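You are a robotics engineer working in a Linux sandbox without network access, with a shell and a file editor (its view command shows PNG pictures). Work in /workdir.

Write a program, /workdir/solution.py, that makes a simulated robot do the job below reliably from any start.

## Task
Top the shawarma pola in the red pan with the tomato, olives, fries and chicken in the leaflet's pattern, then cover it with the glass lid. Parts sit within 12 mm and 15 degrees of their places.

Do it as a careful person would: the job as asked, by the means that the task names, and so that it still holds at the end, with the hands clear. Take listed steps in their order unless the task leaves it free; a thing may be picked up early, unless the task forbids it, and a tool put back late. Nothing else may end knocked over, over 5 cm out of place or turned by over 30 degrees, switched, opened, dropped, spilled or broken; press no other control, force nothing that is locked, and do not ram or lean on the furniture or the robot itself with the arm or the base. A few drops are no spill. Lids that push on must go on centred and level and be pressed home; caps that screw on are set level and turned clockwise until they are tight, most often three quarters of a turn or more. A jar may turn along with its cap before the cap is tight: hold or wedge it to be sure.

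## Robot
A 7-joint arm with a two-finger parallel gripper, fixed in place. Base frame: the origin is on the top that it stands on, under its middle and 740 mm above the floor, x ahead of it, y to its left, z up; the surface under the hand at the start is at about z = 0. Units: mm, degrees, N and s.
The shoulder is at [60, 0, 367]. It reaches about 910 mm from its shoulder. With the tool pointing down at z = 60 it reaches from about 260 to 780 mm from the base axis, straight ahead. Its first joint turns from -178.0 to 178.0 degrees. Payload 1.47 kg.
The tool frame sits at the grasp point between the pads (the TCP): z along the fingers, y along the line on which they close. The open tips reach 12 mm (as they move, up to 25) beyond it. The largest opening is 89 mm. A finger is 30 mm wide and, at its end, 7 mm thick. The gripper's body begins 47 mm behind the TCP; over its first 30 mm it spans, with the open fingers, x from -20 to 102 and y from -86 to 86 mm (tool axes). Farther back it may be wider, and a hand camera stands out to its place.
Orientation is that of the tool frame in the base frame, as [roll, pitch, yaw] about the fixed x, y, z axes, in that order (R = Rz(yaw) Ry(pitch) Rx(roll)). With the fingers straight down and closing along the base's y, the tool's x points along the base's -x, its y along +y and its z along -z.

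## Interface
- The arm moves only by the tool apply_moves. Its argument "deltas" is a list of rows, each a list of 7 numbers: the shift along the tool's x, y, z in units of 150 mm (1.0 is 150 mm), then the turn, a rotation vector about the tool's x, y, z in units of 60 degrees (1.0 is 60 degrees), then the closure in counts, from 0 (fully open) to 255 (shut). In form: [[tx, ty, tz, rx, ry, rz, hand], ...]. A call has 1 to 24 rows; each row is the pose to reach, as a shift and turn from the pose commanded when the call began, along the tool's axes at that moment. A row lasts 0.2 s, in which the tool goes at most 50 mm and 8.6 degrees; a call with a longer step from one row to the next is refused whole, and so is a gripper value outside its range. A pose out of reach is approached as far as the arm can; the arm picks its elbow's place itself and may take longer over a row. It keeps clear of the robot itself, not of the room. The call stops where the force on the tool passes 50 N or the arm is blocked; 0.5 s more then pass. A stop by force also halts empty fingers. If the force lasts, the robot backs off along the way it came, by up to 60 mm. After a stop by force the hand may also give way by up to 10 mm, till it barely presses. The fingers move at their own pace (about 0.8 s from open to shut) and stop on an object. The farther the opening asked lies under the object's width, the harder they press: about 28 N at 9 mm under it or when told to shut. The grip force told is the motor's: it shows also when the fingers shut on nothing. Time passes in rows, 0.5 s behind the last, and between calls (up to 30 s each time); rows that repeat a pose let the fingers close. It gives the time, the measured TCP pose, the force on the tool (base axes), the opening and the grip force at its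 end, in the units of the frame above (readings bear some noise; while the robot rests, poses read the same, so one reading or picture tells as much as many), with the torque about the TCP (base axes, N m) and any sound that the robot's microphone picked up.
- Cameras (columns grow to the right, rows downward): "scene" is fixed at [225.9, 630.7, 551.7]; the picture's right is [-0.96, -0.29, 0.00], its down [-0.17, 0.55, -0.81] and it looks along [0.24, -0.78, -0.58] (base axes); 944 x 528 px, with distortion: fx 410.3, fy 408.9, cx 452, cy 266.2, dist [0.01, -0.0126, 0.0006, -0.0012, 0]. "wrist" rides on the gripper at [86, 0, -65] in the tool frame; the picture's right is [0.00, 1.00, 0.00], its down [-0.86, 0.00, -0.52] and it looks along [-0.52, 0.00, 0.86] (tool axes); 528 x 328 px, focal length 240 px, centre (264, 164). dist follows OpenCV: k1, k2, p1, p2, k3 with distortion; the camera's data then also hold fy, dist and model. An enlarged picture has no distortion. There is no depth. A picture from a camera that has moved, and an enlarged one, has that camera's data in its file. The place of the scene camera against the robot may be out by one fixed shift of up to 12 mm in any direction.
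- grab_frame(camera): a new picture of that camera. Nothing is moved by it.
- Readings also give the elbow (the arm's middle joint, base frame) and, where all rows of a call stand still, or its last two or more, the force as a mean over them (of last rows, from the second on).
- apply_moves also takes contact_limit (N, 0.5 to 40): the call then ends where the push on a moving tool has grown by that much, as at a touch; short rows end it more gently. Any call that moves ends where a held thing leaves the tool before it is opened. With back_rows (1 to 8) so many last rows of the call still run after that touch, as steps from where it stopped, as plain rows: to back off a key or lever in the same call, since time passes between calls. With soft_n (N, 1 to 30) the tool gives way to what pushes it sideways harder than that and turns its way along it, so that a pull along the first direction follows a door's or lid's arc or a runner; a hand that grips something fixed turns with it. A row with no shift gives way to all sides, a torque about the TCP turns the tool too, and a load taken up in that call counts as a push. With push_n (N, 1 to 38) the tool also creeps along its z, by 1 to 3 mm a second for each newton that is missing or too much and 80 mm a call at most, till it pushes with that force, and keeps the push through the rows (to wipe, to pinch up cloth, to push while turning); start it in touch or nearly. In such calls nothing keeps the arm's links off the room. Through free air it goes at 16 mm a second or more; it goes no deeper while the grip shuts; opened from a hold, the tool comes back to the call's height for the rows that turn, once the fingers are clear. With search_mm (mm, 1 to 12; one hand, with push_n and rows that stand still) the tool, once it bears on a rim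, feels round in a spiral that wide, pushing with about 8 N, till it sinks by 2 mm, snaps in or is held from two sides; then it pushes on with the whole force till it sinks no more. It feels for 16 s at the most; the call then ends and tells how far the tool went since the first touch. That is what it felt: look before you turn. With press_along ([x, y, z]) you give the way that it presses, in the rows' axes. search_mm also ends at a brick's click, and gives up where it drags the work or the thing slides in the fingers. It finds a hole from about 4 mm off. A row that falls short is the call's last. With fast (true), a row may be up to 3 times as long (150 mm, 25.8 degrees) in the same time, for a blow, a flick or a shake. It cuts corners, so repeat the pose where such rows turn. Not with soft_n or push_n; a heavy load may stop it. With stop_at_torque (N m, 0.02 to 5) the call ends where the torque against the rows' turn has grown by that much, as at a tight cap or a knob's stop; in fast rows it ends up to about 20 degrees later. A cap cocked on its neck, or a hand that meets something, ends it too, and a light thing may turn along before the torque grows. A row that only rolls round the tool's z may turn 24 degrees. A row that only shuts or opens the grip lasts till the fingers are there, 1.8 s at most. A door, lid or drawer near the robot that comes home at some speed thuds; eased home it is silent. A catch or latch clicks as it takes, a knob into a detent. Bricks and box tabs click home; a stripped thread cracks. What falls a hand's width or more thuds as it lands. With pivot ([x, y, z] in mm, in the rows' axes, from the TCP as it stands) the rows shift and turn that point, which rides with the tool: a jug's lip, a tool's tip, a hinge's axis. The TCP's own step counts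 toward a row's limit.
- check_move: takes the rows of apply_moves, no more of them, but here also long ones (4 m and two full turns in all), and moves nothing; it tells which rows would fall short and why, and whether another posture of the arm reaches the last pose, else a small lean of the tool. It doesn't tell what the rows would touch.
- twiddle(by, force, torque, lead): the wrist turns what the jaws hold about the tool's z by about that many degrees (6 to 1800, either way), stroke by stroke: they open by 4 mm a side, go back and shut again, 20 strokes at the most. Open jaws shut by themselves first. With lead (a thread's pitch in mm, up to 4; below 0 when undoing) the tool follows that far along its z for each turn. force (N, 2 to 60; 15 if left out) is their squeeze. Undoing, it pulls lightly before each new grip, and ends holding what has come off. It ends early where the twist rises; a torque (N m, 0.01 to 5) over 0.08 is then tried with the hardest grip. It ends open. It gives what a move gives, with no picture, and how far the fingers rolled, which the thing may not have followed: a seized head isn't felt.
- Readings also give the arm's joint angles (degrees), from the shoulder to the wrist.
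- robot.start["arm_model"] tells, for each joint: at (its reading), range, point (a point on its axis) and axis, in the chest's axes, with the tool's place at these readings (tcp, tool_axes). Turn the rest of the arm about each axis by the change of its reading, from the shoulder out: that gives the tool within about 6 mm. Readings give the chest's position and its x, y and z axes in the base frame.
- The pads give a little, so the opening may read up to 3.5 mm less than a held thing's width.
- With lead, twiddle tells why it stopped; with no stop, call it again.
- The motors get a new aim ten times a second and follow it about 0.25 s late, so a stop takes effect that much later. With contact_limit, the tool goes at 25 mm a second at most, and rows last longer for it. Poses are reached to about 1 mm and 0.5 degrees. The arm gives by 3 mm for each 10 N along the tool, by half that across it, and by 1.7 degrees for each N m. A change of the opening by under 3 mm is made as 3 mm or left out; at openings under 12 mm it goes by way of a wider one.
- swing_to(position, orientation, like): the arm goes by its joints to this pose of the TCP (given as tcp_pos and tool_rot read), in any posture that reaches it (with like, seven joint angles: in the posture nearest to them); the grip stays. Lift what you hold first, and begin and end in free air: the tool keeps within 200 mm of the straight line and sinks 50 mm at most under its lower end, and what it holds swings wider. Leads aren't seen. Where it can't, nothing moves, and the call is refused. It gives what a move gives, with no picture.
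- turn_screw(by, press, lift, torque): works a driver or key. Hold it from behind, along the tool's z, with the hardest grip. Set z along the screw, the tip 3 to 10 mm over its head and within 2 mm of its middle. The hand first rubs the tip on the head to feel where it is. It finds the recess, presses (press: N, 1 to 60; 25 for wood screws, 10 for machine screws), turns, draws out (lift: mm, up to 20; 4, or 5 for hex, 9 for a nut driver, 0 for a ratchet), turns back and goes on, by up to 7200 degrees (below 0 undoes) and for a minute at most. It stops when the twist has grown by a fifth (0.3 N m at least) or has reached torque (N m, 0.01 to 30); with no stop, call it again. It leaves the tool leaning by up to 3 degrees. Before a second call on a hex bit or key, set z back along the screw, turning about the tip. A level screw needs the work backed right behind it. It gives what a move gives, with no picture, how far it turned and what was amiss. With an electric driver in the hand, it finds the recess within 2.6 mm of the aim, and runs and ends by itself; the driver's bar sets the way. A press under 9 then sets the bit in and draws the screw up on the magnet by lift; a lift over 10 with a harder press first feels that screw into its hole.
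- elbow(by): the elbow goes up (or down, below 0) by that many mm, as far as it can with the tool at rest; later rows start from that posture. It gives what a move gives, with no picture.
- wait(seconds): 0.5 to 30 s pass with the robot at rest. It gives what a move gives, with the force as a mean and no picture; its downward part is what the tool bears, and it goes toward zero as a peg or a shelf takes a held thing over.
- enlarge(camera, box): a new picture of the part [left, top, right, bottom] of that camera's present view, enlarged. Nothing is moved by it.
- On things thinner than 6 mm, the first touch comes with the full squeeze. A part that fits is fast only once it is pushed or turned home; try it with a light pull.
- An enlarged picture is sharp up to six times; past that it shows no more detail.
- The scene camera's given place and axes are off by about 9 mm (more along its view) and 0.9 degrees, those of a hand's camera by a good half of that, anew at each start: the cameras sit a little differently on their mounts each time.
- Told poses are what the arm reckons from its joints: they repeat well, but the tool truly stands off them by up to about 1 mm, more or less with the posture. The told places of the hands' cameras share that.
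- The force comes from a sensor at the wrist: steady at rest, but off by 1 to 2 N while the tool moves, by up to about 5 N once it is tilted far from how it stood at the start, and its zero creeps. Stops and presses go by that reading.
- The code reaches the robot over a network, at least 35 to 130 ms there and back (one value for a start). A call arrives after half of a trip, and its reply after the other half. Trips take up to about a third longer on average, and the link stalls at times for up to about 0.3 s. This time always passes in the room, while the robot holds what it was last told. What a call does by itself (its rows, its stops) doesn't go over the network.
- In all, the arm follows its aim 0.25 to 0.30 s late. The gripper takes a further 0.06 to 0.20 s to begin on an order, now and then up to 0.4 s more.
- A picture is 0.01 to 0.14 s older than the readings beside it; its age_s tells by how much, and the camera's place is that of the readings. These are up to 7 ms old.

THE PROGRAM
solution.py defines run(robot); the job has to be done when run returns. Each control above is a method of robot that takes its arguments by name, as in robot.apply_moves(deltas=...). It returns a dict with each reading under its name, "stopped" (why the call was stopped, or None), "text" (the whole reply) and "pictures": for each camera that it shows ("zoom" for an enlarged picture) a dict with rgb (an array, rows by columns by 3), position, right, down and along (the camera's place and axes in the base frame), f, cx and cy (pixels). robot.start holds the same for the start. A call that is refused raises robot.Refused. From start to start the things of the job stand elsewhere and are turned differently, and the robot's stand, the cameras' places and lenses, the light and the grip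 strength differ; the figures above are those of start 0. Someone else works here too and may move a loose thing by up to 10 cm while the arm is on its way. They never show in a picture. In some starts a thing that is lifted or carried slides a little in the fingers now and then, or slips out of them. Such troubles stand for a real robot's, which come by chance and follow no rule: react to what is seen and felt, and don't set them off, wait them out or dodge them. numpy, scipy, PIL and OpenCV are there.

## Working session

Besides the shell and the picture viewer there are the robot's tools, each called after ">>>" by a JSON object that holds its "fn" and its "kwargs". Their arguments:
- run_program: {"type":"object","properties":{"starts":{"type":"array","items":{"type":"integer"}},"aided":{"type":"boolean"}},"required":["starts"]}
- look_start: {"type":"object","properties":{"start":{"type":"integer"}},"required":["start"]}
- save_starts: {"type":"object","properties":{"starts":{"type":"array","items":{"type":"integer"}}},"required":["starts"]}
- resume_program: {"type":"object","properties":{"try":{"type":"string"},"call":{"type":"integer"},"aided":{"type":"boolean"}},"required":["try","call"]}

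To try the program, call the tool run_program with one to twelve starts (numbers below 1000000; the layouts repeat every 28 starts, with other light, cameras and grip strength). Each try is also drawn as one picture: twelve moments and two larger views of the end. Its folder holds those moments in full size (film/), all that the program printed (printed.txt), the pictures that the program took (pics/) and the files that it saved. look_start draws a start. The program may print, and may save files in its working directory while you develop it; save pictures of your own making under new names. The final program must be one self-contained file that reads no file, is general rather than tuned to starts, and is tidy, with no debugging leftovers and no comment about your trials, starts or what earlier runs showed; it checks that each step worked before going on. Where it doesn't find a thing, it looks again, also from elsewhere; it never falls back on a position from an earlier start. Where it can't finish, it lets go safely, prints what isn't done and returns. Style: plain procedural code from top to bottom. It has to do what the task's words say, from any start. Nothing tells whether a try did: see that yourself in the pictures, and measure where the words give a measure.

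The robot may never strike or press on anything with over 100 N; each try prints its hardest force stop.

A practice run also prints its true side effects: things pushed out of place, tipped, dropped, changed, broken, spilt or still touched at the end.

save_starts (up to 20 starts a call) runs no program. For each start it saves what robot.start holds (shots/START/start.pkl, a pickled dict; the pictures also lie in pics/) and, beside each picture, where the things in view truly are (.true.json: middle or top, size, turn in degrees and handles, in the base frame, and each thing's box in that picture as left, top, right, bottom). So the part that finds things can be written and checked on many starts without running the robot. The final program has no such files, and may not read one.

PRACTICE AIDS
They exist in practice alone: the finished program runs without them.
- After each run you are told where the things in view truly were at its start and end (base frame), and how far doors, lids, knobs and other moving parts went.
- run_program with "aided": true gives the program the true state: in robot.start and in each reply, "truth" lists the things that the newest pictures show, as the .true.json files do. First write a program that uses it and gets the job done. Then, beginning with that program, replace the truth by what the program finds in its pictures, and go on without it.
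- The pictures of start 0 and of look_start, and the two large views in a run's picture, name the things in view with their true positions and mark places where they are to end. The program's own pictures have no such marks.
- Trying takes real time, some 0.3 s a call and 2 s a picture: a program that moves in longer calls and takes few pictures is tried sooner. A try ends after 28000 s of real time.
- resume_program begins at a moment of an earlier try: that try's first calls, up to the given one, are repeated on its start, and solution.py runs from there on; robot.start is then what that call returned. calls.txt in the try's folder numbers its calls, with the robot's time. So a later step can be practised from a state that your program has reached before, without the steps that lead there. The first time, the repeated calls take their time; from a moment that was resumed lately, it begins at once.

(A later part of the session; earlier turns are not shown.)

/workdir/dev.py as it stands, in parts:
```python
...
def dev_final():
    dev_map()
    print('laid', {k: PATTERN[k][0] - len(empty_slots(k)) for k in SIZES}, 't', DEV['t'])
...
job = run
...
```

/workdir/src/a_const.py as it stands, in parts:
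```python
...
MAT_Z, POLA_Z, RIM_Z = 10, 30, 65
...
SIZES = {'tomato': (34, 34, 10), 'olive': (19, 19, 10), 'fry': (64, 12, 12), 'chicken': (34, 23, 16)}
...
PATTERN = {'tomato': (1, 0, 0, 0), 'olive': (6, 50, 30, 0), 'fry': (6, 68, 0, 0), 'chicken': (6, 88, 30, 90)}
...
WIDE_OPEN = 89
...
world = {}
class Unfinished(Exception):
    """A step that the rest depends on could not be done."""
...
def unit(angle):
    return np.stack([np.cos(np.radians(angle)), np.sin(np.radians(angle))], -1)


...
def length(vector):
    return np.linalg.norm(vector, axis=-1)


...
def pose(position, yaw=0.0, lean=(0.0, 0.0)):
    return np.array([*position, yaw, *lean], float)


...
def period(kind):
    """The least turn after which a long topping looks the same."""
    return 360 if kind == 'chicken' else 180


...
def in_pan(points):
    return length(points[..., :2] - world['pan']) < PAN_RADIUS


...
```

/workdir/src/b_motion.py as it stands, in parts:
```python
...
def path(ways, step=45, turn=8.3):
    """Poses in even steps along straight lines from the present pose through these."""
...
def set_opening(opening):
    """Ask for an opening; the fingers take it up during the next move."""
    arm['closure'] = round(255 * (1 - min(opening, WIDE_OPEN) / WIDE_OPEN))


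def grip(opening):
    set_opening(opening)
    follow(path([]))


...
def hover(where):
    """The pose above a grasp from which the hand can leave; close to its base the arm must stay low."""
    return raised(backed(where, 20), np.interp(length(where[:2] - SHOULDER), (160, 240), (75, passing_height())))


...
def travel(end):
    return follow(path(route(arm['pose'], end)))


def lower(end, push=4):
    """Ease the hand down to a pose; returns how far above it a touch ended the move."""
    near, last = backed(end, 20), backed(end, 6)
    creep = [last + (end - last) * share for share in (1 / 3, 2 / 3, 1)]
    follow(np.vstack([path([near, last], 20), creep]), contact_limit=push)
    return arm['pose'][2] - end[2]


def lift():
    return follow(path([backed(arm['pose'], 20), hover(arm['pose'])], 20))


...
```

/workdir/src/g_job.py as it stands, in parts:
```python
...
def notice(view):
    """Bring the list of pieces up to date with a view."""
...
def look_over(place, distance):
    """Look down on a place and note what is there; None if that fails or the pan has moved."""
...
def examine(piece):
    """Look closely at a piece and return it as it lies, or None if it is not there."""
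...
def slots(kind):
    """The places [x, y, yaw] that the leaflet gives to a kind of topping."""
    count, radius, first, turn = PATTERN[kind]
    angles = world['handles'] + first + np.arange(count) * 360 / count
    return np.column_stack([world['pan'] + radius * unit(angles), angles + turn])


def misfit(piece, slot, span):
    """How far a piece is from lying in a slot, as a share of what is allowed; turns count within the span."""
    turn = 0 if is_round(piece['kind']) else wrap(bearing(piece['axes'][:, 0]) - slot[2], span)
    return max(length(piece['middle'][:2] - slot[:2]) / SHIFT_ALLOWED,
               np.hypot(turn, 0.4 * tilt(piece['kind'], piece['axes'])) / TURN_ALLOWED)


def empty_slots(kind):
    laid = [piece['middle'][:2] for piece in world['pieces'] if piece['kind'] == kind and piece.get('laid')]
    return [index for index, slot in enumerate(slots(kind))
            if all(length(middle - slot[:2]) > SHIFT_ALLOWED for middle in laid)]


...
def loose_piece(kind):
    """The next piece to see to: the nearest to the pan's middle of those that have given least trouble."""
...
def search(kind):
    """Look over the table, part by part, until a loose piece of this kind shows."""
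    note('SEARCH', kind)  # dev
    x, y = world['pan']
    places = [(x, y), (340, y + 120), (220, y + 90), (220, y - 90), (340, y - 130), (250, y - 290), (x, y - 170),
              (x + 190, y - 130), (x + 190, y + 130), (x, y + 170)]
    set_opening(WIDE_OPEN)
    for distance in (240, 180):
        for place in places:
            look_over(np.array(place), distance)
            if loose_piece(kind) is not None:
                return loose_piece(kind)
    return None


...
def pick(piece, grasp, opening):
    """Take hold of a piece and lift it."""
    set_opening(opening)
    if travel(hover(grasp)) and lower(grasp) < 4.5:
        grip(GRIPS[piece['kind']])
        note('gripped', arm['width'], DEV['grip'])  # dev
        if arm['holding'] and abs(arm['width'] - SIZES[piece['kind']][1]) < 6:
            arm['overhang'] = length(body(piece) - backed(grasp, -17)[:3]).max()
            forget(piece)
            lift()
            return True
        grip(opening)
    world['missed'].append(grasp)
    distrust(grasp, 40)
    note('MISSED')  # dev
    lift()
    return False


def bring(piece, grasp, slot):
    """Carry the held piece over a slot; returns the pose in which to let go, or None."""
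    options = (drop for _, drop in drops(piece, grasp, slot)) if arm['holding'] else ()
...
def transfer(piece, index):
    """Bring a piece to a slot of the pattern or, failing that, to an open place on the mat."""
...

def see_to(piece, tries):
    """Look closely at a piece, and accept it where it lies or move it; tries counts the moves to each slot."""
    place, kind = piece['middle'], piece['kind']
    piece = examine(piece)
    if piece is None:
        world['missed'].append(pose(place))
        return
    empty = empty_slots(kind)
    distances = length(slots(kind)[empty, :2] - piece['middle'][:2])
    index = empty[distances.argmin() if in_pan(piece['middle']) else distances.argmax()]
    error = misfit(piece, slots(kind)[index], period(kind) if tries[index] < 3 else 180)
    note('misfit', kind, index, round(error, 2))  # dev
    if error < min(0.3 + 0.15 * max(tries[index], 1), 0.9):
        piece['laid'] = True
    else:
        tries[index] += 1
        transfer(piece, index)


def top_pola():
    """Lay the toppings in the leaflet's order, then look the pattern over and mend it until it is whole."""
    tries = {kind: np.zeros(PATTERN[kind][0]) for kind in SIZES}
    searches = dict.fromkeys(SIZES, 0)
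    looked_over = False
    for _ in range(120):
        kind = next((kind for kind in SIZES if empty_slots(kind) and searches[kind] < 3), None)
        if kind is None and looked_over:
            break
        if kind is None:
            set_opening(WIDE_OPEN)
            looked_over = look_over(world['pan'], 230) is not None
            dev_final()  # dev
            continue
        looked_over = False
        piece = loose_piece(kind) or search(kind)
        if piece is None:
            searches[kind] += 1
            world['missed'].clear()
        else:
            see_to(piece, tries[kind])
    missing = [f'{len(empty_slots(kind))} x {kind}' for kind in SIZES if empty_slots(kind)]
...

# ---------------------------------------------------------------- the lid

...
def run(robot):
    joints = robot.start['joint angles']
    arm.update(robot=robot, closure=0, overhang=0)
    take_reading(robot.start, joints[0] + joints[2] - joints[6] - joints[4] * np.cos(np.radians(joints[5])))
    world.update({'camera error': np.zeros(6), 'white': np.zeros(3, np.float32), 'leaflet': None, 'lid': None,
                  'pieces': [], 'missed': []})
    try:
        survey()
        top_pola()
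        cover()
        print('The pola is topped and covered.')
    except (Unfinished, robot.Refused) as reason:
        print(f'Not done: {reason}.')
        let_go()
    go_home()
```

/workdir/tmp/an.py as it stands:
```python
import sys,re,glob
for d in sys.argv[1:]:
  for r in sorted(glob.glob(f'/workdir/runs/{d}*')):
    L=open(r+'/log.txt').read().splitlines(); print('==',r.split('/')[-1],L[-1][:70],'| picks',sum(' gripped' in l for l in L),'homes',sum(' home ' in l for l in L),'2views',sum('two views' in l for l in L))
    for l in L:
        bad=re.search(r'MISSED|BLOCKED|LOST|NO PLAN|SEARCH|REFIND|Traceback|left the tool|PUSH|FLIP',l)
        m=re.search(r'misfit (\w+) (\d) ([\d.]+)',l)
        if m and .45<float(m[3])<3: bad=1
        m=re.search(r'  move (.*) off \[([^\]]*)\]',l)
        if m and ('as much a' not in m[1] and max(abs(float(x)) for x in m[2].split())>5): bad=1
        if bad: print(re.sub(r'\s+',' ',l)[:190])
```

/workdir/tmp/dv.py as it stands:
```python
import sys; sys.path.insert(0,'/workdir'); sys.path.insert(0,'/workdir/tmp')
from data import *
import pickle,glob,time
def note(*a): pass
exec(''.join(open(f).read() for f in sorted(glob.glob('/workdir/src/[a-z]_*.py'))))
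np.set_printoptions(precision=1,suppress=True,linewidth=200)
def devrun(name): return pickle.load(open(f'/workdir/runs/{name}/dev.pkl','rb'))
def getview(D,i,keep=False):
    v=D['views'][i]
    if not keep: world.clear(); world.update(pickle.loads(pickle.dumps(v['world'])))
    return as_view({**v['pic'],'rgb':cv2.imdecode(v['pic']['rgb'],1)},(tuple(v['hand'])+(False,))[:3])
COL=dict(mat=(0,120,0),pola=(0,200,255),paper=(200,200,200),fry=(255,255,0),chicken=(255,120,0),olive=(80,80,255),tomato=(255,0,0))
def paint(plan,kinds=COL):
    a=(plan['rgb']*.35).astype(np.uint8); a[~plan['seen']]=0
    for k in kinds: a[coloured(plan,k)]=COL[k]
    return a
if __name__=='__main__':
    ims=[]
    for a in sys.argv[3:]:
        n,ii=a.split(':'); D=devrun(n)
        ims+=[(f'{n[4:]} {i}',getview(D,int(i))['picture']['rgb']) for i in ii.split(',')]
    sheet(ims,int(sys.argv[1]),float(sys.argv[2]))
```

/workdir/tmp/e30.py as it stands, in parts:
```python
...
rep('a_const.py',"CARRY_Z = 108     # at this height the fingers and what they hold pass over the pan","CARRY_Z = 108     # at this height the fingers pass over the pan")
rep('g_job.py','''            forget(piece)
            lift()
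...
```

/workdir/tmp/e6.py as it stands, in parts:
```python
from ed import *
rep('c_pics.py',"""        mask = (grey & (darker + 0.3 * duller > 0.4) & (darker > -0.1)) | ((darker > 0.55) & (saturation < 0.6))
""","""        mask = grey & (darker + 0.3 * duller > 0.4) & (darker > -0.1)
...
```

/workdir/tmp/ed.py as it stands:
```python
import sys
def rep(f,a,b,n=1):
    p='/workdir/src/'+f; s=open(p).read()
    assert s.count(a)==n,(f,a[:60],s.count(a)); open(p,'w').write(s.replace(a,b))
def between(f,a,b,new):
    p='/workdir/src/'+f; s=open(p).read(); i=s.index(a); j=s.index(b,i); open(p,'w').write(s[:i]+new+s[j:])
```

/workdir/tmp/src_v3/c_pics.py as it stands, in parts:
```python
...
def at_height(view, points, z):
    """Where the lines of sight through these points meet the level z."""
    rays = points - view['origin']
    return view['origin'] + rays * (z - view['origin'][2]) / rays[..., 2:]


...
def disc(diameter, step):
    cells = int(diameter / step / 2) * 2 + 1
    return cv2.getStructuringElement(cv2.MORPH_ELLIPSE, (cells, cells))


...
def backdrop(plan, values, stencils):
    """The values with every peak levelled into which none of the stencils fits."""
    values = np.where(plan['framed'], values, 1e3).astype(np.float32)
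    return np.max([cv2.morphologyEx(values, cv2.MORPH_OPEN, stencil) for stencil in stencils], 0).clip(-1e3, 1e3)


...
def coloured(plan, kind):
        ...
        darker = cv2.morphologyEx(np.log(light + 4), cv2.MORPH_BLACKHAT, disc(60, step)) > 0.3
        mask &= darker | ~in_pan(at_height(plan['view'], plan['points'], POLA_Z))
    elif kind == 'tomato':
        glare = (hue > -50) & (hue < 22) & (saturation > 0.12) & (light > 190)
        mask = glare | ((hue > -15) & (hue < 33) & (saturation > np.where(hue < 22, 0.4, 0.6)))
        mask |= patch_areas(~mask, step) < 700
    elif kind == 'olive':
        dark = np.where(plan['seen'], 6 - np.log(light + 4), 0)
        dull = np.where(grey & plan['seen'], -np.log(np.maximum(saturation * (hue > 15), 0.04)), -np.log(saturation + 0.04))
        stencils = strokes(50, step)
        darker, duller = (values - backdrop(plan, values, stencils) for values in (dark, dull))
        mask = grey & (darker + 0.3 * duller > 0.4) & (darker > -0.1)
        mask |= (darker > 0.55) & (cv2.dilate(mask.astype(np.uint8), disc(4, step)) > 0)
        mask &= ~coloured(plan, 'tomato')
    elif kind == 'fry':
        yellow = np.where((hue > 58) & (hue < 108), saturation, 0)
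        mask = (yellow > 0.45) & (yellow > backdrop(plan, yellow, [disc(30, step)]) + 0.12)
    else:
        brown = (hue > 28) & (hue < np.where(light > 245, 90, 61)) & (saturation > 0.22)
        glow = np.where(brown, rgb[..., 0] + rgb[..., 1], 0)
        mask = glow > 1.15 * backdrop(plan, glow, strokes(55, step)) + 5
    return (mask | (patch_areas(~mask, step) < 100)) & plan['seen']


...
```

```bash
cd /workdir && cat > tmp/e31.py <<'EOF'
from ed import *
rep('c_pics.py','''        mask = (yellow > 0.45) & (yellow > backdrop(plan, yellow, [disc(30, step)]) + 0.12)
''','''        pola = in_pan(at_height(plan['view'], plan['points'], POLA_Z))
        plain = np.where(pola & (yellow == 0), np.median(np.append(yellow[pola & (yellow > 0)], 0)), yellow)
        mask = (yellow > 0.45) & (yellow > backdrop(plan, plain, [disc(30, step)]) + 0.12)
''')
between('g_job.py','def see_to(piece, tries):','# ---------------------------------------------------------------- the lid','''def see_to(piece, tries):
    """Look closely at a piece and accept it where it lies or move it, counting the tries for each slot."""
    place, kind = piece['middle'], piece['kind']
    piece = examine(piece)
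    if piece is None:
        world['missed'].append(pose(place))
        return
    empty = empty_slots(kind)
    distances = length(slots(kind)[empty, :2] - piece['middle'][:2])
    index = empty[distances.argmin() if in_pan(piece['middle']) else distances.argmax()]
    error = misfit(piece, slots(kind)[index], period(kind) if tries[index] < 3 else 180)
    note('misfit', kind, index, round(error, 2))  # dev
    if error < min(0.3 + 0.15 * max(tries[index], 1), 0.9):
        piece['laid'] = True
    else:
        tries[index] += 1
        world['inspected'] = False
        transfer(piece, index)


def inspect_pattern():
    """Look the whole pola over, so that any piece that has left its slot is noticed."""
    set_opening(WIDE_OPEN)
    views = [look_over(world['pan'] + 60 * unit(angle), 220) for angle in (0, 90, 180, 270)]
    world['inspected'] = any(view is not None for view in views)
    dev_final()  # dev


def top_pola():
    """Lay the toppings in the leaflet's order, then inspect the pattern and mend it until it is whole."""
    tries = {kind: np.zeros(PATTERN[kind][0]) for kind in SIZES}
    searches = dict.fromkeys(SIZES, 0)
    for _ in range(120):
        kind = next((kind for kind in SIZES if empty_slots(kind) and searches[kind] < 3), None)
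        if kind is None and world['inspected']:
            break
        if kind is None:
            inspect_pattern()
        elif loose_piece(kind) or search(kind):
            see_to(loose_piece(kind), tries[kind])
        else:
            searches[kind] += 1
            world['missed'].clear()
    missing = [f'{len(empty_slots(kind))} x {kind}' for kind in SIZES if empty_slots(kind)]
    if missing:
        raise Unfinished(f'the pattern lacks {", ".join(missing)}, so the lid was left off')


''')
rep('g_job.py','''    """Look over the table, part by part, until a loose piece of this kind shows."""''','''    """Look over the table, part by part, until a loose piece of this kind shows; false if none does."""''')
rep('g_job.py','''            if loose_piece(kind) is not None:
                return loose_piece(kind)
    return None
''','''            if loose_piece(kind):
                return True
    return False
''')
rep('g_job.py',"'pieces': [], 'missed': []})","'pieces': [], 'missed': [], 'inspected': False})")
rep('g_job.py','''    if travel(hover(grasp)) and lower(grasp) < 4.5:
        grip(''','''    arrived = travel(hover(grasp)) and lower(grasp) < 4.5
    if arrived:
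        grip(''')
rep('g_job.py','''    note('MISSED')  # dev
    lift()
    return False
''','''    note('MISSED')  # dev
    lift()
    if not arrived:
        set_opening(WIDE_OPEN)
        look_over(world['pan'], 230)
    return False
''')
EOF
cd tmp && python3 e31.py && cd .. && python3 build.py dev && awk 'length>120 && !/# dev$/ {print FILENAME": "FNR": "length}' src/*.py; python3 - <<'EOF'
import sys; sys.path.insert(0,'/workdir/tmp')
from dv import *
for n in ('021_start38','021_start48','021_start45'):
    L=open(f'runs/{n}/log.txt').read().splitlines()
    print(n,[ (l.split()[0],l.split()[3],l.split()[-1]) for l in L if ' examine ' in l and float(l.split()[-1])<.5])
EOF
grep -h "lid at\|held knob\|lid levels" runs/021_start*/log.txt | cut -c1-130 | awk '/lid at/' | awk 'NR%2==0'
```

```text
1440 lines
src/c_pics.py: 128: 124
021_start38 [('415.9', 'chicken', '0.03'), ('476.7', 'chicken', '0.03'), ('579.4', 'chicken', '0.02')]
021_start48 [('86.7', 'olive', '0.06'), ('88.0', 'olive', '0.06')]
021_start45 []
 567.4 c415 lid at [552.5 -43.7  59. ] [0.1 0.6]
 584.2 c426 lid at [552.7 -44.9  59. ] [ 0.5 -0.1]
 642.5 c522 lid at [552.2 -45.2  59. ] [-0.1  0. ]
 623.6 c469 lid at [553.9 -46.8  59. ] [ 1.4 -0.8]
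 570.3 c446 lid at [553.5 -44.8  59. ] [ 0.2 -0.3]
 555.6 c420 lid at [554.2 -45.4  59. ] [ 0.  -1.2]
 615.7 c435 lid at [552.5 -44.1  59. ] [0.  0.5]
 594.8 c439 lid at [553.8 -37.6  59. ] [-1.1  0.4]
 595.1 c444 lid at [559.  -30.9  59. ] [-0.9  1.1]
 631.9 c473 lid at [615. -67.  59.] [-0.5  0.8]
 643.9 c477 lid at [552.4 -44.9  59. ] [-0.3  1.1]
 595.9 c453 lid at [552.6 -44.9  59. ] [0.  0.2]
```

```bash
cd /workdir && cat > tmp/e32.py <<'EOF'
from ed import *
rep('c_pics.py','''        dull = np.where(grey & plan['seen'], -np.log(np.maximum(saturation * (hue > 15), 0.04)), -np.log(saturation + 0.04))
''','''        dull = -np.log(np.where(grey & plan['seen'], np.maximum(saturation * (hue > 15), 0.04), saturation + 0.04))
''')
EOF
cd tmp && python3 e32.py && cd .. && python3 build.py dev && python3 - <<'EOF'
import sys; sys.path.insert(0,'/workdir/tmp')
from dv import *
D=devrun('021_start38'); v=getview(D,74); notice(v); v=getview(D,77,True); notice(v); print(len(world['pieces']),[(p['kind'][:3],p.get('laid')) for p in world['pieces'] if in_pan(p['middle'])])
v=getview(D,3); world.update(D['views'][8]['world']); world['pieces']=[]; notice(getview(D,0,True)); print(len(world['pieces']))
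EOF
```

```text
1440 lines
21 [('tom', True), ('oli', True), ('oli', True), ('oli', True), ('oli', True), ('oli', True), ('oli', True), ('fry', True), ('fry', True), ('fry', True), ('fry', True), ('fry', True), ('fry', None), ('fry', None)]
18
```

>>> {"fn": "run_program", "kwargs": {"starts": [58,61,74,60,65,41,75,77,52,56,83,54], "aided": true}}

```text
start 58: the program ran to its end; ended at 638 s after 496 calls; force stops 0; side effects: none; picture: runs/022_start58/film.png
truly, at the start (base frame, mm): red nonstick pan middle [553.0, -95.0, 38.0], turned -180.0 degrees; glass lid middle [872.0, -45.0, 40.0], turned 90.0 degrees; french fry middle [221.0, -334.0, 6.0], turned -121.0 degrees; chicken piece middle [348.0, -93.0, 18.0], turned -180.0 degrees; olive ring middle [281.0, 83.0, 10.0], turned -166.0 degrees; french fry middle [223.0, -230.0, 16.0], turned -175.0 degrees; chicken piece middle [273.0, -93.0, 18.0], turned 165.0 degrees; olive ring middle [401.0, 84.0, 10.0], turned -51.0 degrees; french fry middle [328.0, -188.0, 16.0], turned -179.0 degrees; chicken piece middle [198.0, -93.0, 18.0], turned 176.0 degrees; olive ring middle [323.0, 30.0, 15.0], turned -48.0 degrees; french fry middle [223.0, -188.0, 16.0], turned -177.0 degrees; chicken piece middle [382.0, -36.0, 18.0], turned -30.0 degrees; olive ring middle [263.0, 32.0, 15.0], turned 0.0 degrees; french fry middle [328.0, -146.0, 16.0], turned -176.0 degrees; chicken piece middle [296.0, -31.0, 18.0], turned -126.0 degrees
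truly, at the end (base frame, mm): red nonstick pan middle [553.0, -95.0, 38.0], turned -180.0 degrees; glass lid middle [553.0, -93.0, 89.0], turned 89.0 degrees; french fry middle [494.0, -129.0, 36.0], turned -150.0 degrees; chicken piece middle [597.0, -171.0, 38.0], turned 30.0 degrees; olive ring middle [528.0, -139.0, 35.0], turned -164.0 degrees; french fry middle [493.0, -60.0, 36.0], turned 150.0 degrees; chicken piece middle [509.0, -173.0, 38.0], turned -29.0 degrees; olive ring middle [576.0, -138.0, 35.0], turned -62.0 degrees; french fry middle [610.0, -128.0, 36.0], turned 150.0 degrees; chicken piece middle [464.0, -95.0, 38.0], turned -90.0 degrees; olive ring middle [602.0, -95.0, 35.0], turned -48.0 degrees; french fry middle [554.0, -162.0, 36.0], turned 90.0 degrees; chicken piece middle [641.0, -95.0, 38.0], turned 90.0 degrees; olive ring middle [578.0, -52.0, 35.0], turned 0.0 degrees; french fry middle [611.0, -62.0, 36.0], turned -150.0 degrees; chicken piece middle [598.0, -18.0, 38.0], turned 150.0 degrees
laid {'tomato': 1, 'olive': 6, 'fry': 5, 'chicken': 6} t 573.3
The pola is topped and covered.

start 61: the program ran to its end; ended at 903 s after 669 calls; force stops 0; side effects: none; picture: runs/022_start61/film.png
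truly, at the start (base frame, mm): red nonstick pan middle [553.0, -45.0, 38.0], turned -180.0 degrees; glass lid middle [843.0, -65.0, 40.0], turned 180.0 degrees; french fry middle [289.0, -306.0, 6.0], turned 100.0 degrees; chicken piece middle [348.0, -43.0, 18.0], turned -180.0 degrees; olive ring middle [322.0, 134.0, 9.0], turned 0.0 degrees; french fry middle [249.0, -189.0, 16.0], turned -149.0 degrees; chicken piece middle [273.0, -43.0, 18.0], turned 165.0 degrees; olive ring middle [392.0, -46.0, 15.0], turned -98.0 degrees; french fry middle [328.0, -138.0, 16.0], turned -179.0 degrees; chicken piece middle [198.0, -43.0, 18.0], turned 176.0 degrees; olive ring middle [313.0, 70.0, 15.0], turned 0.0 degrees; french fry middle [223.0, -138.0, 16.0], turned -177.0 degrees; chicken piece middle [348.0, 11.0, 18.0], turned 168.0 degrees; olive ring middle [216.0, 120.0, 15.0], turned 168.0 degrees; french fry middle [328.0, -96.0, 16.0], turned -176.0 degrees; chicken piece middle [273.0, 11.0, 18.0], turned -178.0 degrees
truly, at the end (base frame, mm): red nonstick pan middle [553.0, -45.0, 38.0], turned -180.0 degrees; glass lid middle [843.0, -65.0, 40.0], turned -180.0 degrees; french fry middle [492.0, -81.0, 36.0], turned -150.0 degrees; chicken piece middle [642.0, -44.0, 38.0], turned 90.0 degrees; olive ring middle [528.0, -88.0, 35.0], turned -88.0 degrees; french fry middle [553.0, -112.0, 36.0], turned -90.0 degrees; chicken piece middle [273.0, -43.0, 18.0], turned 165.0 degrees; olive ring middle [602.0, -47.0, 35.0], turned -106.0 degrees; french fry middle [609.0, -79.0, 36.0], turned 150.0 degrees; chicken piece middle [198.0, -43.0, 18.0], turned 176.0 degrees; olive ring middle [579.0, -89.0, 35.0], turned 0.0 degrees; french fry middle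 [494.0, -12.0, 36.0], turned 150.0 degrees; chicken piece middle [320.0, -153.0, 18.0], turned 165.0 degrees; olive ring middle [530.0, -2.0, 35.0], turned 165.0 degrees; french fry middle [611.0, -11.0, 36.0], turned -150.0 degrees; chicken piece middle [273.0, 11.0, 18.0], turned -178.0 degrees
OUT OF BUDGET

start 74: the program ran to its end; ended at 901 s after 674 calls; force stops 0; side effects: top chicken1 is still touched; picture: runs/022_start74/film.png
truly, at the start (base frame, mm): red nonstick pan middle [553.0, -45.0, 38.0], turned -180.0 degrees; glass lid middle [872.0, 3.0, 40.0], turned -3.0 degrees; french fry middle [275.0, -240.0, 6.0], turned -18.0 degrees; chicken piece middle [367.0, 123.0, 18.0], turned -89.0 degrees; olive ring middle [378.0, 83.0, 15.0], turned 90.0 degrees; french fry middle [223.0, -180.0, 16.0], turned -175.0 degrees; chicken piece middle [298.0, -20.0, 18.0], turned 161.0 degrees; olive ring middle [402.0, -53.0, 15.0], turned 41.0 degrees; french fry middle [328.0, -138.0, 16.0], turned -179.0 degrees; chicken piece middle [222.0, -32.0, 18.0], turned -152.0 degrees; olive ring middle [305.0, 94.0, 15.0], turned -12.0 degrees; french fry middle [223.0, -138.0, 16.0], turned -177.0 degrees; chicken piece middle [243.0, 159.0, 8.0], turned 6.0 degrees; olive ring middle [263.0, 82.0, 15.0], turned 0.0 degrees; french fry middle [328.0, -96.0, 16.0], turned -176.0 degrees; chicken piece middle [313.0, 28.0, 18.0], turned 164.0 degrees
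truly, at the end (base frame, mm): red nonstick pan middle [553.0, -45.0, 38.0], turned -180.0 degrees; glass lid middle [872.0, 3.0, 40.0], turned -4.0 degrees; french fry middle [492.0, -11.0, 36.0], turned -30.0 degrees; chicken piece middle [367.0, 123.0, 18.0], turned -90.0 degrees; olive ring middle [577.0, -88.0, 35.0], turned 90.0 degrees; french fry middle [493.0, -82.0, 36.0], turned -150.0 degrees; chicken piece middle [300.0, -154.0, 18.0], turned 165.0 degrees; olive ring middle [600.0, -45.0, 35.0], turned 43.0 degrees; french fry middle [610.0, -78.0, 36.0], turned 150.0 degrees; chicken piece middle [222.0, -32.0, 18.0], turned -152.0 degrees; olive ring middle [576.0, -2.0, 35.0], turned -12.0 degrees; french fry middle [553.0, -115.0, 36.0], turned -90.0 degrees; chicken piece middle [243.0, 159.0, 8.0], turned 6.0 degrees; olive ring middle [526.0, -88.0, 35.0], turned 1.0 degrees; french fry middle [609.0, -13.0, 36.0], turned -150.0 degrees; chicken piece middle [640.0, -43.0, 38.0], turned 90.0 degrees
OUT OF BUDGET

start 60: the program ran to its end; ended at 900 s after 943 calls; force stops 0; side effects: none; picture: runs/022_start60/film.png
truly, at the start (base frame, mm): red nonstick pan middle [553.0, -45.0, 38.0], turned -180.0 degrees; glass lid middle [898.0, -85.0, 40.0], turned -4.0 degrees; french fry middle [294.0, -362.0, 6.0], turned 172.0 degrees; chicken piece middle [393.0, -75.0, 18.0], turned -1.0 degrees; olive ring middle [389.0, 139.0, 9.0], turned -178.0 degrees; french fry middle [223.0, -180.0, 16.0], turned -175.0 degrees; chicken piece middle [273.0, -43.0, 18.0], turned 165.0 degrees; olive ring middle [402.0, -14.0, 15.0], turned 64.0 degrees; french fry middle [328.0, -138.0, 16.0], turned -179.0 degrees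; chicken piece middle [198.0, -43.0, 18.0], turned 176.0 degrees; olive ring middle [334.0, 89.0, 15.0], turned -10.0 degrees; french fry middle [223.0, -138.0, 16.0], turned -177.0 degrees; chicken piece middle [379.0, 30.0, 18.0], turned -168.0 degrees; olive ring middle [263.0, 82.0, 15.0], turned 0.0 degrees; french fry middle [332.0, -41.0, 16.0], turned 48.0 degrees; chicken piece middle [273.0, 11.0, 18.0], turned -178.0 degrees
truly, at the end (base frame, mm): red nonstick pan middle [553.0, -45.0, 38.0], turned -180.0 degrees; glass lid middle [898.0, -85.0, 40.0], turned -4.0 degrees; french fry middle [294.0, -362.0, 6.0], turned 172.0 degrees; chicken piece middle [641.0, -45.0, 38.0], turned 90.0 degrees; olive ring middle [529.0, -87.0, 35.0], turned 144.0 degrees; french fry middle [494.0, -10.0, 36.0], turned 150.0 degrees; chicken piece middle [595.0, 32.0, 38.0], turned 150.0 degrees; olive ring middle [602.0, -43.0, 35.0], turned 62.0 degrees; french fry middle [610.0, -11.0, 36.0], turned -150.0 degrees; chicken piece middle [198.0, -43.0, 18.0], turned 176.0 degrees; french fry middle [553.0, -113.0, 36.0], turned 90.0 degrees; olive ring middle [579.0, -3.0, 35.0], turned 0.0 degrees; french fry middle [610.0, -77.0, 36.0], turned -30.0 degrees; chicken piece middle [509.0, -121.0, 38.0], turned -29.0 degrees; olive ring middle [503.0, -44.0, 35.0], turned 0.0 degrees; french fry middle [553.0, 24.0, 36.0], turned -90.0 degrees
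OUT OF BUDGET

start 65: the program ran to its end; ended at 690 s after 567 calls; force stops 0; side effects: none; picture: runs/022_start65/film.png
truly, at the start (base frame, mm): red nonstick pan middle [553.0, -45.0, 38.0], turned -180.0 degrees; glass lid middle [904.0, -77.0, 40.0], turned -94.0 degrees; french fry middle [192.0, -294.0, 6.0], turned -27.0 degrees; chicken piece middle [344.0, -61.0, 18.0], turned 175.0 degrees; olive ring middle [395.0, 34.0, 15.0], turned 68.0 degrees; french fry middle [223.0, -180.0, 16.0], turned -175.0 degrees; chicken piece middle [273.0, -43.0, 18.0], turned 165.0 degrees; olive ring middle [281.0, 139.0, 9.0], turned 177.0 degrees; french fry middle [337.0, -145.0, 16.0], turned 166.0 degrees; chicken piece middle [198.0, -43.0, 18.0], turned 176.0 degrees; olive ring middle [336.0, -13.0, 15.0], turned 177.0 degrees; french fry middle [223.0, -138.0, 16.0], turned -177.0 degrees; chicken piece middle [391.0, 138.0, 12.0], turned -174.0 degrees; olive ring middle [250.0, 50.0, 15.0], turned -112.0 degrees; french fry middle [328.0, -96.0, 16.0], turned -176.0 degrees; chicken piece middle [292.0, 5.0, 18.0], turned 99.0 degrees
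truly, at the end (base frame, mm): red nonstick pan middle [553.0, -45.0, 38.0], turned -180.0 degrees; glass lid middle [553.0, -43.0, 89.0], turned -94.0 degrees; french fry middle [493.0, -80.0, 36.0], turned 30.0 degrees; chicken piece middle [642.0, -44.0, 38.0], turned 90.0 degrees; olive ring middle [603.0, -44.0, 35.0], turned 70.0 degrees; french fry middle [496.0, -12.0, 36.0], turned 150.0 degrees; chicken piece middle [597.0, 33.0, 38.0], turned 150.0 degrees; olive ring middle [503.0, -47.0, 35.0], turned -164.0 degrees; french fry middle [612.0, -77.0, 36.0], turned 150.0 degrees; chicken piece middle [509.0, 32.0, 38.0], turned -150.0 degrees; olive ring middle [578.0, -86.0, 35.0], turned 178.0 degrees; french fry middle [554.0, -111.0, 36.0], turned 90.0 degrees; chicken piece middle [466.0, -47.0, 38.0], turned -89.0 degrees; olive ring middle [578.0, -1.0, 35.0], turned -110.0 degrees; french fry middle [611.0, -11.0, 36.0], turned -149.0 degrees; olive ring middle [530.0, -88.0, 35.0], turned 106.0 degrees
laid {'tomato': 1, 'olive': 6, 'fry': 4, 'chicken': 6} t 642.3
The pola is topped and covered.

start 41: the program ran to its end; ended at 618 s after 487 calls; force stops 0; side effects: none; picture: runs/022_start41/film.png
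truly, at the start (base frame, mm): red nonstick pan middle [557.0, -41.0, 38.0], turned 180.0 degrees; glass lid middle [876.0, -5.0, 40.0], turned -81.0 degrees; french fry middle [284.0, -210.0, 16.0], turned -86.0 degrees; chicken piece middle [222.0, 137.0, 15.0], turned 100.0 degrees; olive ring middle [417.0, 74.0, 15.0], turned 0.0 degrees; french fry middle [226.0, -176.0, 16.0], turned -175.0 degrees; chicken piece middle [316.0, -55.0, 18.0], turned 4.0 degrees; olive ring middle [292.0, 118.0, 15.0], turned 170.0 degrees; french fry middle [332.0, -134.0, 16.0], turned -179.0 degrees; chicken piece middle [202.0, -38.0, 18.0], turned 175.0 degrees; olive ring middle [324.0, 42.0, 15.0], turned 53.0 degrees; french fry middle [227.0, -134.0, 16.0], turned -177.0 degrees; chicken piece middle [378.0, -26.0, 18.0], turned 27.0 degrees; olive ring middle [267.0, 86.0, 15.0], turned 0.0 degrees; french fry middle [332.0, -92.0, 16.0], turned -176.0 degrees; chicken piece middle [277.0, 15.0, 18.0], turned -179.0 degrees
truly, at the end (base frame, mm): red nonstick pan middle [557.0, -41.0, 38.0], turned 180.0 degrees; glass lid middle [558.0, -42.0, 89.0], turned -82.0 degrees; french fry middle [555.0, 26.0, 36.0], turned -90.0 degrees; chicken piece middle [469.0, -42.0, 38.0], turned -90.0 degrees; olive ring middle [581.0, -86.0, 35.0], turned 0.0 degrees; french fry middle [497.0, -77.0, 36.0], turned -150.0 degrees; chicken piece middle [600.0, 34.0, 38.0], turned 150.0 degrees; olive ring middle [532.0, -87.0, 35.0], turned 171.0 degrees; french fry middle [615.0, -77.0, 36.0], turned 150.0 degrees; chicken piece middle [511.0, -118.0, 38.0], turned -30.0 degrees; olive ring middle [606.0, -42.0, 35.0], turned 51.0 degrees; french fry middle [497.0, -7.0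, 36.0], turned 150.0 degrees; chicken piece middle [645.0, -42.0, 38.0], turned 90.0 degrees; olive ring middle [581.0, 0.0, 35.0], turned 0.0 degrees; french fry middle [616.0, -7.0, 36.0], turned -150.0 degrees; chicken piece middle [600.0, -119.0, 38.0], turned 30.0 degrees
laid {'tomato': 1, 'olive': 6, 'fry': 5, 'chicken': 6} t 580.9
The pola is topped and covered.

start 75: the program ran to its end; ended at 595 s after 452 calls; force stops 0; side effects: none; picture: runs/022_start75/film.png
truly, at the start (base frame, mm): red nonstick pan middle [553.0, -45.0, 38.0], turned -180.0 degrees; glass lid middle [897.0, -28.0, 40.0], turned 164.0 degrees; french fry middle [314.0, -377.0, 6.0], turned -72.0 degrees; chicken piece middle [320.0, 136.0, 14.0], turned -98.0 degrees; olive ring middle [402.0, 95.0, 15.0], turned 25.0 degrees; french fry middle [223.0, -180.0, 16.0], turned -175.0 degrees; chicken piece middle [273.0, -43.0, 18.0], turned 165.0 degrees; olive ring middle [389.0, 135.0, 9.0], turned 69.0 degrees; french fry middle [328.0, -138.0, 16.0], turned -179.0 degrees; chicken piece middle [228.0, -46.0, 18.0], turned 82.0 degrees; olive ring middle [333.0, 70.0, 15.0], turned 121.0 degrees; french fry middle [223.0, -138.0, 16.0], turned -177.0 degrees; chicken piece middle [377.0, 16.0, 18.0], turned -115.0 degrees; olive ring middle [244.0, 18.0, 15.0], turned -179.0 degrees; french fry middle [328.0, -96.0, 16.0], turned -176.0 degrees; chicken piece middle [293.0, 3.0, 18.0], turned 23.0 degrees
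truly, at the end (base frame, mm): red nonstick pan middle [553.0, -45.0, 38.0], turned -180.0 degrees; glass lid middle [553.0, -45.0, 89.0], turned 165.0 degrees; french fry middle [494.0, -80.0, 36.0], turned 30.0 degrees; chicken piece middle [511.0, -124.0, 38.0], turned -31.0 degrees; olive ring middle [577.0, -88.0, 35.0], turned 28.0 degrees; french fry middle [496.0, -13.0, 36.0], turned 150.0 degrees; chicken piece middle [597.0, 31.0, 38.0], turned 150.0 degrees; olive ring middle [603.0, -46.0, 35.0], turned 75.0 degrees; french fry middle [611.0, -79.0, 36.0], turned 150.0 degrees; chicken piece middle [510.0, 31.0, 38.0], turned -150.0 degrees; olive ring middle [577.0, -3.0, 35.0], turned 120.0 degrees; french fry middle [553.0, -113.0, 36.0], turned 90.0 degrees; chicken piece middle [641.0, -46.0, 38.0], turned 90.0 degrees; olive ring middle [528.0, -3.0, 35.0], turned -180.0 degrees; french fry middle [612.0, -13.0, 36.0], turned -150.0 degrees; chicken piece middle [597.0, -122.0, 38.0], turned 31.0 degrees
laid {'tomato': 1, 'olive': 6, 'fry': 4, 'chicken': 6} t 552.1
The pola is topped and covered.

start 77: the program ran to its end; ended at 604 s after 465 calls; force stops 0; side effects: none; picture: runs/022_start77/film.png
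truly, at the start (base frame, mm): red nonstick pan middle [555.0, -54.0, 38.0], turned 179.0 degrees; glass lid middle [909.0, -17.0, 40.0], turned 85.0 degrees; french fry middle [293.0, -235.0, 13.0], turned 80.0 degrees; chicken piece middle [390.0, 3.0, 18.0], turned 126.0 degrees; olive ring middle [347.0, 13.0, 15.0], turned 174.0 degrees; french fry middle [222.0, -182.0, 16.0], turned -176.0 degrees; chicken piece middle [337.0, -51.0, 18.0], turned -88.0 degrees; olive ring middle [410.0, 47.0, 15.0], turned -1.0 degrees; french fry middle [328.0, -142.0, 16.0], turned 180.0 degrees; chicken piece middle [200.0, -44.0, 18.0], turned 174.0 degrees; olive ring middle [317.0, 86.0, 15.0], turned 41.0 degrees; french fry middle [223.0, -140.0, 16.0], turned -178.0 degrees; chicken piece middle [370.0, 128.0, 15.0], turned 127.0 degrees; olive ring middle [247.0, 113.0, 15.0], turned -49.0 degrees; french fry middle [329.0, -100.0, 16.0], turned -177.0 degrees; chicken piece middle [276.0, 8.0, 18.0], turned -180.0 degrees
truly, at the end (base frame, mm): red nonstick pan middle [555.0, -54.0, 38.0], turned 179.0 degrees; glass lid middle [555.0, -52.0, 89.0], turned 85.0 degrees; french fry middle [555.0, 13.0, 36.0], turned 89.0 degrees; chicken piece middle [642.0, -55.0, 38.0], turned 89.0 degrees; olive ring middle [603.0, -54.0, 35.0], turned 170.0 degrees; french fry middle [495.0, -87.0, 36.0], turned -151.0 degrees; chicken piece middle [600.0, 22.0, 38.0], turned 149.0 degrees; olive ring middle [579.0, -96.0, 35.0], turned -1.0 degrees; french fry middle [612.0, -88.0, 36.0], turned 149.0 degrees; chicken piece middle [512.0, 24.0, 38.0], turned -151.0 degrees; olive ring middle [580.0, -11.0, 35.0], turned 39.0 degrees; french fry middle [495.0, -18.0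, 36.0], turned 149.0 degrees; chicken piece middle [510.0, -130.0, 38.0], turned -31.0 degrees; olive ring middle [530.0, -97.0, 35.0], turned -51.0 degrees; french fry middle [613.0, -21.0, 36.0], turned -151.0 degrees; chicken piece middle [599.0, -130.0, 38.0], turned 29.0 degrees
laid {'tomato': 1, 'olive': 6, 'fry': 5, 'chicken': 6} t 565.0
The pola is topped and covered.

start 52: the program ran to its end; ended at 693 s after 528 calls; force stops 0; side effects: none; picture: runs/022_start52/film.png
truly, at the start (base frame, mm): red nonstick pan middle [559.0, -44.0, 38.0], turned -179.0 degrees; glass lid middle [906.0, 2.0, 40.0], turned 176.0 degrees; french fry middle [296.0, -219.0, 16.0], turned -60.0 degrees; chicken piece middle [354.0, -45.0, 18.0], turned -179.0 degrees; french fry middle [221.0, -191.0, 16.0], turned 142.0 degrees; chicken piece middle [279.0, 99.0, 18.0], turned -87.0 degrees; olive ring middle [388.0, 121.0, 15.0], turned 171.0 degrees; french fry middle [335.0, -140.0, 16.0], turned -178.0 degrees; chicken piece middle [204.0, -47.0, 18.0], turned 176.0 degrees; olive ring middle [317.0, 68.0, 15.0], turned 1.0 degrees; french fry middle [230.0, -141.0, 16.0], turned -176.0 degrees; chicken piece middle [339.0, 134.0, 13.0], turned -170.0 degrees; olive ring middle [214.0, 101.0, 15.0], turned -11.0 degrees; french fry middle [281.0, -107.0, 16.0], turned -89.0 degrees; chicken piece middle [278.0, 8.0, 18.0], turned -178.0 degrees; olive ring middle [217.0, 67.0, 15.0], turned 1.0 degrees
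truly, at the end (base frame, mm): red nonstick pan middle [559.0, -44.0, 38.0], turned -179.0 degrees; glass lid middle [557.0, -44.0, 89.0], turned 177.0 degrees; french fry middle [556.0, 23.0, 36.0], turned -89.0 degrees; chicken piece middle [646.0, -45.0, 38.0], turned 91.0 degrees; olive ring middle [508.0, -47.0, 35.0], turned 16.0 degrees; french fry middle [498.0, -82.0, 36.0], turned -149.0 degrees; chicken piece middle [600.0, 31.0, 38.0], turned 151.0 degrees; olive ring middle [583.0, -87.0, 35.0], turned 169.0 degrees; french fry middle [617.0, -10.0, 36.0], turned -149.0 degrees; chicken piece middle [515.0, 32.0, 38.0], turned -148.0 degrees; olive ring middle [607.0, -44.0, 35.0], turned 16.0 degrees; french fry middle [498.0, -13.0, 36.0], turned 151.0 degrees; chicken piece middle [516.0, -123.0, 38.0], turned -31.0 degrees; olive ring middle [534.0, -90.0, 35.0], turned 3.0 degrees; french fry middle [617.0, -79.0, 36.0], turned 151.0 degrees; olive ring middle [582.0, -3.0, 35.0], turned 1.0 degrees
laid {'tomato': 1, 'olive': 6, 'fry': 5, 'chicken': 6} t 648.8
The pola is topped and covered.

start 56: the program ran to its end; ended at 616 s after 459 calls; force stops 0; side effects: none; picture: runs/022_start56/film.png
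truly, at the start (base frame, mm): red nonstick pan middle [553.0, -45.0, 38.0], turned -180.0 degrees; glass lid middle [843.0, -108.0, 40.0], turned 91.0 degrees; french fry middle [290.0, -327.0, 6.0], turned 123.0 degrees; chicken piece middle [383.0, 1.0, 18.0], turned -154.0 degrees; olive ring middle [413.0, 70.0, 15.0], turned 0.0 degrees; french fry middle [223.0, -180.0, 16.0], turned -175.0 degrees; chicken piece middle [273.0, -43.0, 18.0], turned 165.0 degrees; olive ring middle [362.0, -50.0, 15.0], turned -62.0 degrees; french fry middle [328.0, -138.0, 16.0], turned -179.0 degrees; chicken piece middle [198.0, -43.0, 18.0], turned 176.0 degrees; olive ring middle [313.0, 70.0, 15.0], turned 0.0 degrees; french fry middle [237.0, -144.0, 16.0], turned 177.0 degrees; chicken piece middle [271.0, 157.0, 8.0], turned -152.0 degrees; olive ring middle [250.0, 71.0, 15.0], turned 160.0 degrees; french fry middle [328.0, -96.0, 16.0], turned -176.0 degrees; chicken piece middle [273.0, 11.0, 18.0], turned -178.0 degrees
truly, at the end (base frame, mm): red nonstick pan middle [553.0, -45.0, 38.0], turned 180.0 degrees; glass lid middle [552.0, -45.0, 89.0], turned 90.0 degrees; french fry middle [493.0, -79.0, 36.0], turned -150.0 degrees; chicken piece middle [642.0, -46.0, 38.0], turned 90.0 degrees; olive ring middle [575.0, -87.0, 35.0], turned 1.0 degrees; french fry middle [494.0, -13.0, 36.0], turned 150.0 degrees; chicken piece middle [594.0, -122.0, 38.0], turned 30.0 degrees; olive ring middle [602.0, -45.0, 35.0], turned -61.0 degrees; french fry middle [611.0, -80.0, 36.0], turned 150.0 degrees; chicken piece middle [463.0, -46.0, 38.0], turned -90.0 degrees; olive ring middle [577.0, -3.0, 35.0], turned 0.0 degrees; french fry middle [552.0, 21.0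, 36.0], turned -90.0 degrees; chicken piece middle [507.0, -122.0, 38.0], turned 154.0 degrees; olive ring middle [501.0, -45.0, 35.0], turned 175.0 degrees; french fry middle [612.0, -11.0, 36.0], turned -150.0 degrees; chicken piece middle [596.0, 30.0, 38.0], turned 150.0 degrees
laid {'tomato': 1, 'olive': 6, 'fry': 5, 'chicken': 5} t 570.9
The pola is topped and covered.

start 83: the program ran to its end; ended at 622 s after 460 calls; force stops 0; side effects: none; picture: runs/022_start83/film.png
truly, at the start (base frame, mm): red nonstick pan middle [553.0, -45.0, 38.0], turned -180.0 degrees; glass lid middle [866.0, -75.0, 40.0], turned -7.0 degrees; french fry middle [297.0, -240.0, 12.0], turned -119.0 degrees; chicken piece middle [393.0, -57.0, 18.0], turned -43.0 degrees; olive ring middle [347.0, 134.0, 10.0], turned 88.0 degrees; french fry middle [223.0, -180.0, 16.0], turned -175.0 degrees; chicken piece middle [297.0, -54.0, 18.0], turned 74.0 degrees; olive ring middle [398.0, 53.0, 15.0], turned 39.0 degrees; french fry middle [328.0, -138.0, 16.0], turned -179.0 degrees; chicken piece middle [198.0, -43.0, 18.0], turned 176.0 degrees; olive ring middle [329.0, 52.0, 15.0], turned -147.0 degrees; french fry middle [223.0, -138.0, 16.0], turned -177.0 degrees; chicken piece middle [348.0, 11.0, 18.0], turned 168.0 degrees; olive ring middle [248.0, -28.0, 15.0], turned -38.0 degrees; french fry middle [328.0, -96.0, 16.0], turned -176.0 degrees; chicken piece middle [273.0, 11.0, 18.0], turned -178.0 degrees
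truly, at the end (base frame, mm): red nonstick pan middle [553.0, -45.0, 38.0], turned -180.0 degrees; glass lid middle [552.0, -45.0, 89.0], turned -7.0 degrees; french fry middle [553.0, 23.0, 36.0], turned -90.0 degrees; chicken piece middle [642.0, -45.0, 38.0], turned 89.0 degrees; olive ring middle [528.0, -87.0, 35.0], turned 89.0 degrees; french fry middle [494.0, -79.0, 36.0], turned -150.0 degrees; chicken piece middle [597.0, 31.0, 38.0], turned 150.0 degrees; olive ring middle [576.0, -86.0, 35.0], turned 41.0 degrees; french fry middle [611.0, -78.0, 36.0], turned 150.0 degrees; chicken piece middle [508.0, 32.0, 38.0], turned -149.0 degrees; olive ring middle [602.0, -44.0, 35.0], turned -150.0 degrees; french fry middle [494.0, -10.0, 36.0], turned 150.0 degrees; olive ring middle [502.0, -43.0, 35.0], turned -39.0 degrees; french fry middle [611.0, -11.0, 36.0], turned -150.0 degrees; chicken piece middle [507.0, -120.0, 38.0], turned -30.0 degrees; olive ring middle [528.0, -1.0, 35.0], turned 95.0 degrees
laid {'tomato': 1, 'olive': 6, 'fry': 5, 'chicken': 6} t 581.1
The pola is topped and covered.

start 54: the program ran to its end; ended at 555 s after 453 calls; force stops 0; side effects: none; picture: runs/022_start54/film.png
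truly, at the start (base frame, mm): red nonstick pan middle [553.0, -45.0, 38.0], turned -180.0 degrees; glass lid middle [874.0, -60.0, 40.0], turned -90.0 degrees; french fry middle [305.0, -218.0, 15.0], turned 102.0 degrees; chicken piece middle [368.0, 85.0, 18.0], turned -108.0 degrees; olive ring middle [397.0, 31.0, 15.0], turned -60.0 degrees; french fry middle [223.0, -180.0, 16.0], turned -175.0 degrees; chicken piece middle [273.0, -43.0, 18.0], turned 165.0 degrees; olive ring middle [393.0, -40.0, 15.0], turned -55.0 degrees; french fry middle [328.0, -138.0, 16.0], turned -179.0 degrees; chicken piece middle [223.0, -60.0, 18.0], turned -2.0 degrees; olive ring middle [318.0, 87.0, 15.0], turned -163.0 degrees; french fry middle [223.0, -138.0, 16.0], turned -177.0 degrees; chicken piece middle [348.0, 11.0, 18.0], turned 168.0 degrees; olive ring middle [230.0, 64.0, 15.0], turned 80.0 degrees; french fry middle [328.0, -96.0, 16.0], turned -176.0 degrees; chicken piece middle [273.0, 11.0, 18.0], turned -178.0 degrees
truly, at the end (base frame, mm): red nonstick pan middle [553.0, -45.0, 38.0], turned -180.0 degrees; glass lid middle [554.0, -45.0, 89.0], turned -90.0 degrees; french fry middle [553.0, 25.0, 36.0], turned 90.0 degrees; french fry middle [495.0, -78.0, 36.0], turned -150.0 degrees; chicken piece middle [598.0, 30.0, 38.0], turned 150.0 degrees; olive ring middle [602.0, -44.0, 35.0], turned -57.0 degrees; french fry middle [612.0, -77.0, 36.0], turned 150.0 degrees; chicken piece middle [508.0, 33.0, 38.0], turned -149.0 degrees; olive ring middle [577.0, -2.0, 35.0], turned -164.0 degrees; french fry middle [495.0, -11.0, 36.0], turned 150.0 degrees; chicken piece middle [641.0, -44.0, 38.0], turned 90.0 degrees; olive ring middle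 [528.0, -87.0, 35.0], turned 81.0 degrees; french fry middle [612.0, -10.0, 36.0], turned -150.0 degrees; chicken piece middle [508.0, -120.0, 38.0], turned -30.0 degrees; olive ring middle [530.0, -1.0, 35.0], turned -164.0 degrees; french fry middle [553.0, -112.0, 36.0], turned 90.0 degrees
laid {'tomato': 1, 'olive': 6, 'fry': 5, 'chicken': 6} t 516.3
The pola is topped and covered.
```

```bash
cd /workdir; python3 tmp/an.py 022_start61 022_start74 022_start60 | cut -c1-130 | head -100
```

```text
== 022_start61  903.0 c669 real 4844.28 cpu 113.12 | picks 34 homes 8 2views 2
 129.9 c95 move stopped in row 9: the held thing left the tool; the commande to [ 521.3 -114.7 108. 75. 10.4 38.6] off [ 1.6 0.5 2
 129.9 c95 LOST [ 522.9 -114.2 110.2 75.2 10.3 38.5]
 137.5 c110 misfit olive 2 1.74
 235.3 c177 move stopped in row 5: the held thing left the tool; the commande to [508.9 -45.6 108. 0. -15. 0. ] off [-151.5 92. -0
 235.3 c177 LOST [357.4 46.4 107.4 -0.1 -18.9 0.2]
 251.1 c189 MISSED
 493.0 c385 NO PLAN
 495.6 c389 NO PLAN
== 022_start74  900.8 c674 real 5070.4 cpu 111.49 | picks 33 homes 11 2views 2
 338.3 c271 misfit fry 3 0.51
 397.9 c322 MISSED
== 022_start60  900.2 c943 real 5373.3 cpu 102.81 | picks 18 homes 9 2views 0
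 146.4 c112 misfit olive 2 0.65
 170.5 c150 NO PLAN
 390.4 c301 move to [ 282.8 -359.6 108. 171. 9.9 -1.6] off [10.7 33.3 0.2 -0.3 0.1 -0.3] F [-0.3, 0.0, 0.1] J [-145.5, 78.3, 82.1,
 390.4 c301 MISSED
 392.0 c302 move to [ 290.1 -325.7 127.9 170.7 9.9 -1.8] off [ 0.3 -1.6 -9.5 -0.4 -0. -0.1] F [-0.2, 0.1, 0.9] J [-146.9, 80.3, 84
 406.9 c329 NO PLAN
 413.8 c350 NO PLAN
 421.4 c372 NO PLAN
 428.5 c394 NO PLAN
 435.5 c416 NO PLAN
 435.5 c416 SEARCH fry
 513.9 c483 move to [ 282.8 -359.4 108. 171. 9.9 -1.6] off [ 9.7 34.7 0. -0.2 -0.1 -0.1] F [-0.3, 0.2, 0.4] J [-145.6, 77.5, 81.9,
 513.9 c483 MISSED
 515.1 c484 move to [ 289.1 -324.1 127.7 170.8 9.8 -1.7] off [ 2.1 -0.6 -8.9 -0.4 -0. -0.1] F [-0.2, 0.2, 0.8] J [-146.4, 77.6, 84
 531.6 c513 NO PLAN
 538.9 c535 NO PLAN
 546.0 c557 NO PLAN
 553.2 c579 NO PLAN
 560.4 c601 NO PLAN
 560.4 c601 SEARCH fry
 640.0 c668 move to [ 283. -359.9 108. 171. 9.9 -1.6] off [10.1 33.6 0.5 -0.4 0.4 -0. ] F [-0.4, 0.8, 0.2] J [-146.3, 82.2, 83.0, 
 640.0 c668 MISSED
 641.6 c669 move to [ 289.5 -325.7 128.2 170.6 10.3 -1.6] off [ 1.2 -1.2 -9.3 -0.3 -0.1 -0.5] F [-0.4, 0.5, 0.7] J [-147.4, 84.1, 
 656.7 c697 NO PLAN
 664.9 c719 NO PLAN
 672.5 c741 NO PLAN
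 679.8 c763 NO PLAN
 687.2 c785 NO PLAN
 687.2 c785 SEARCH fry
```

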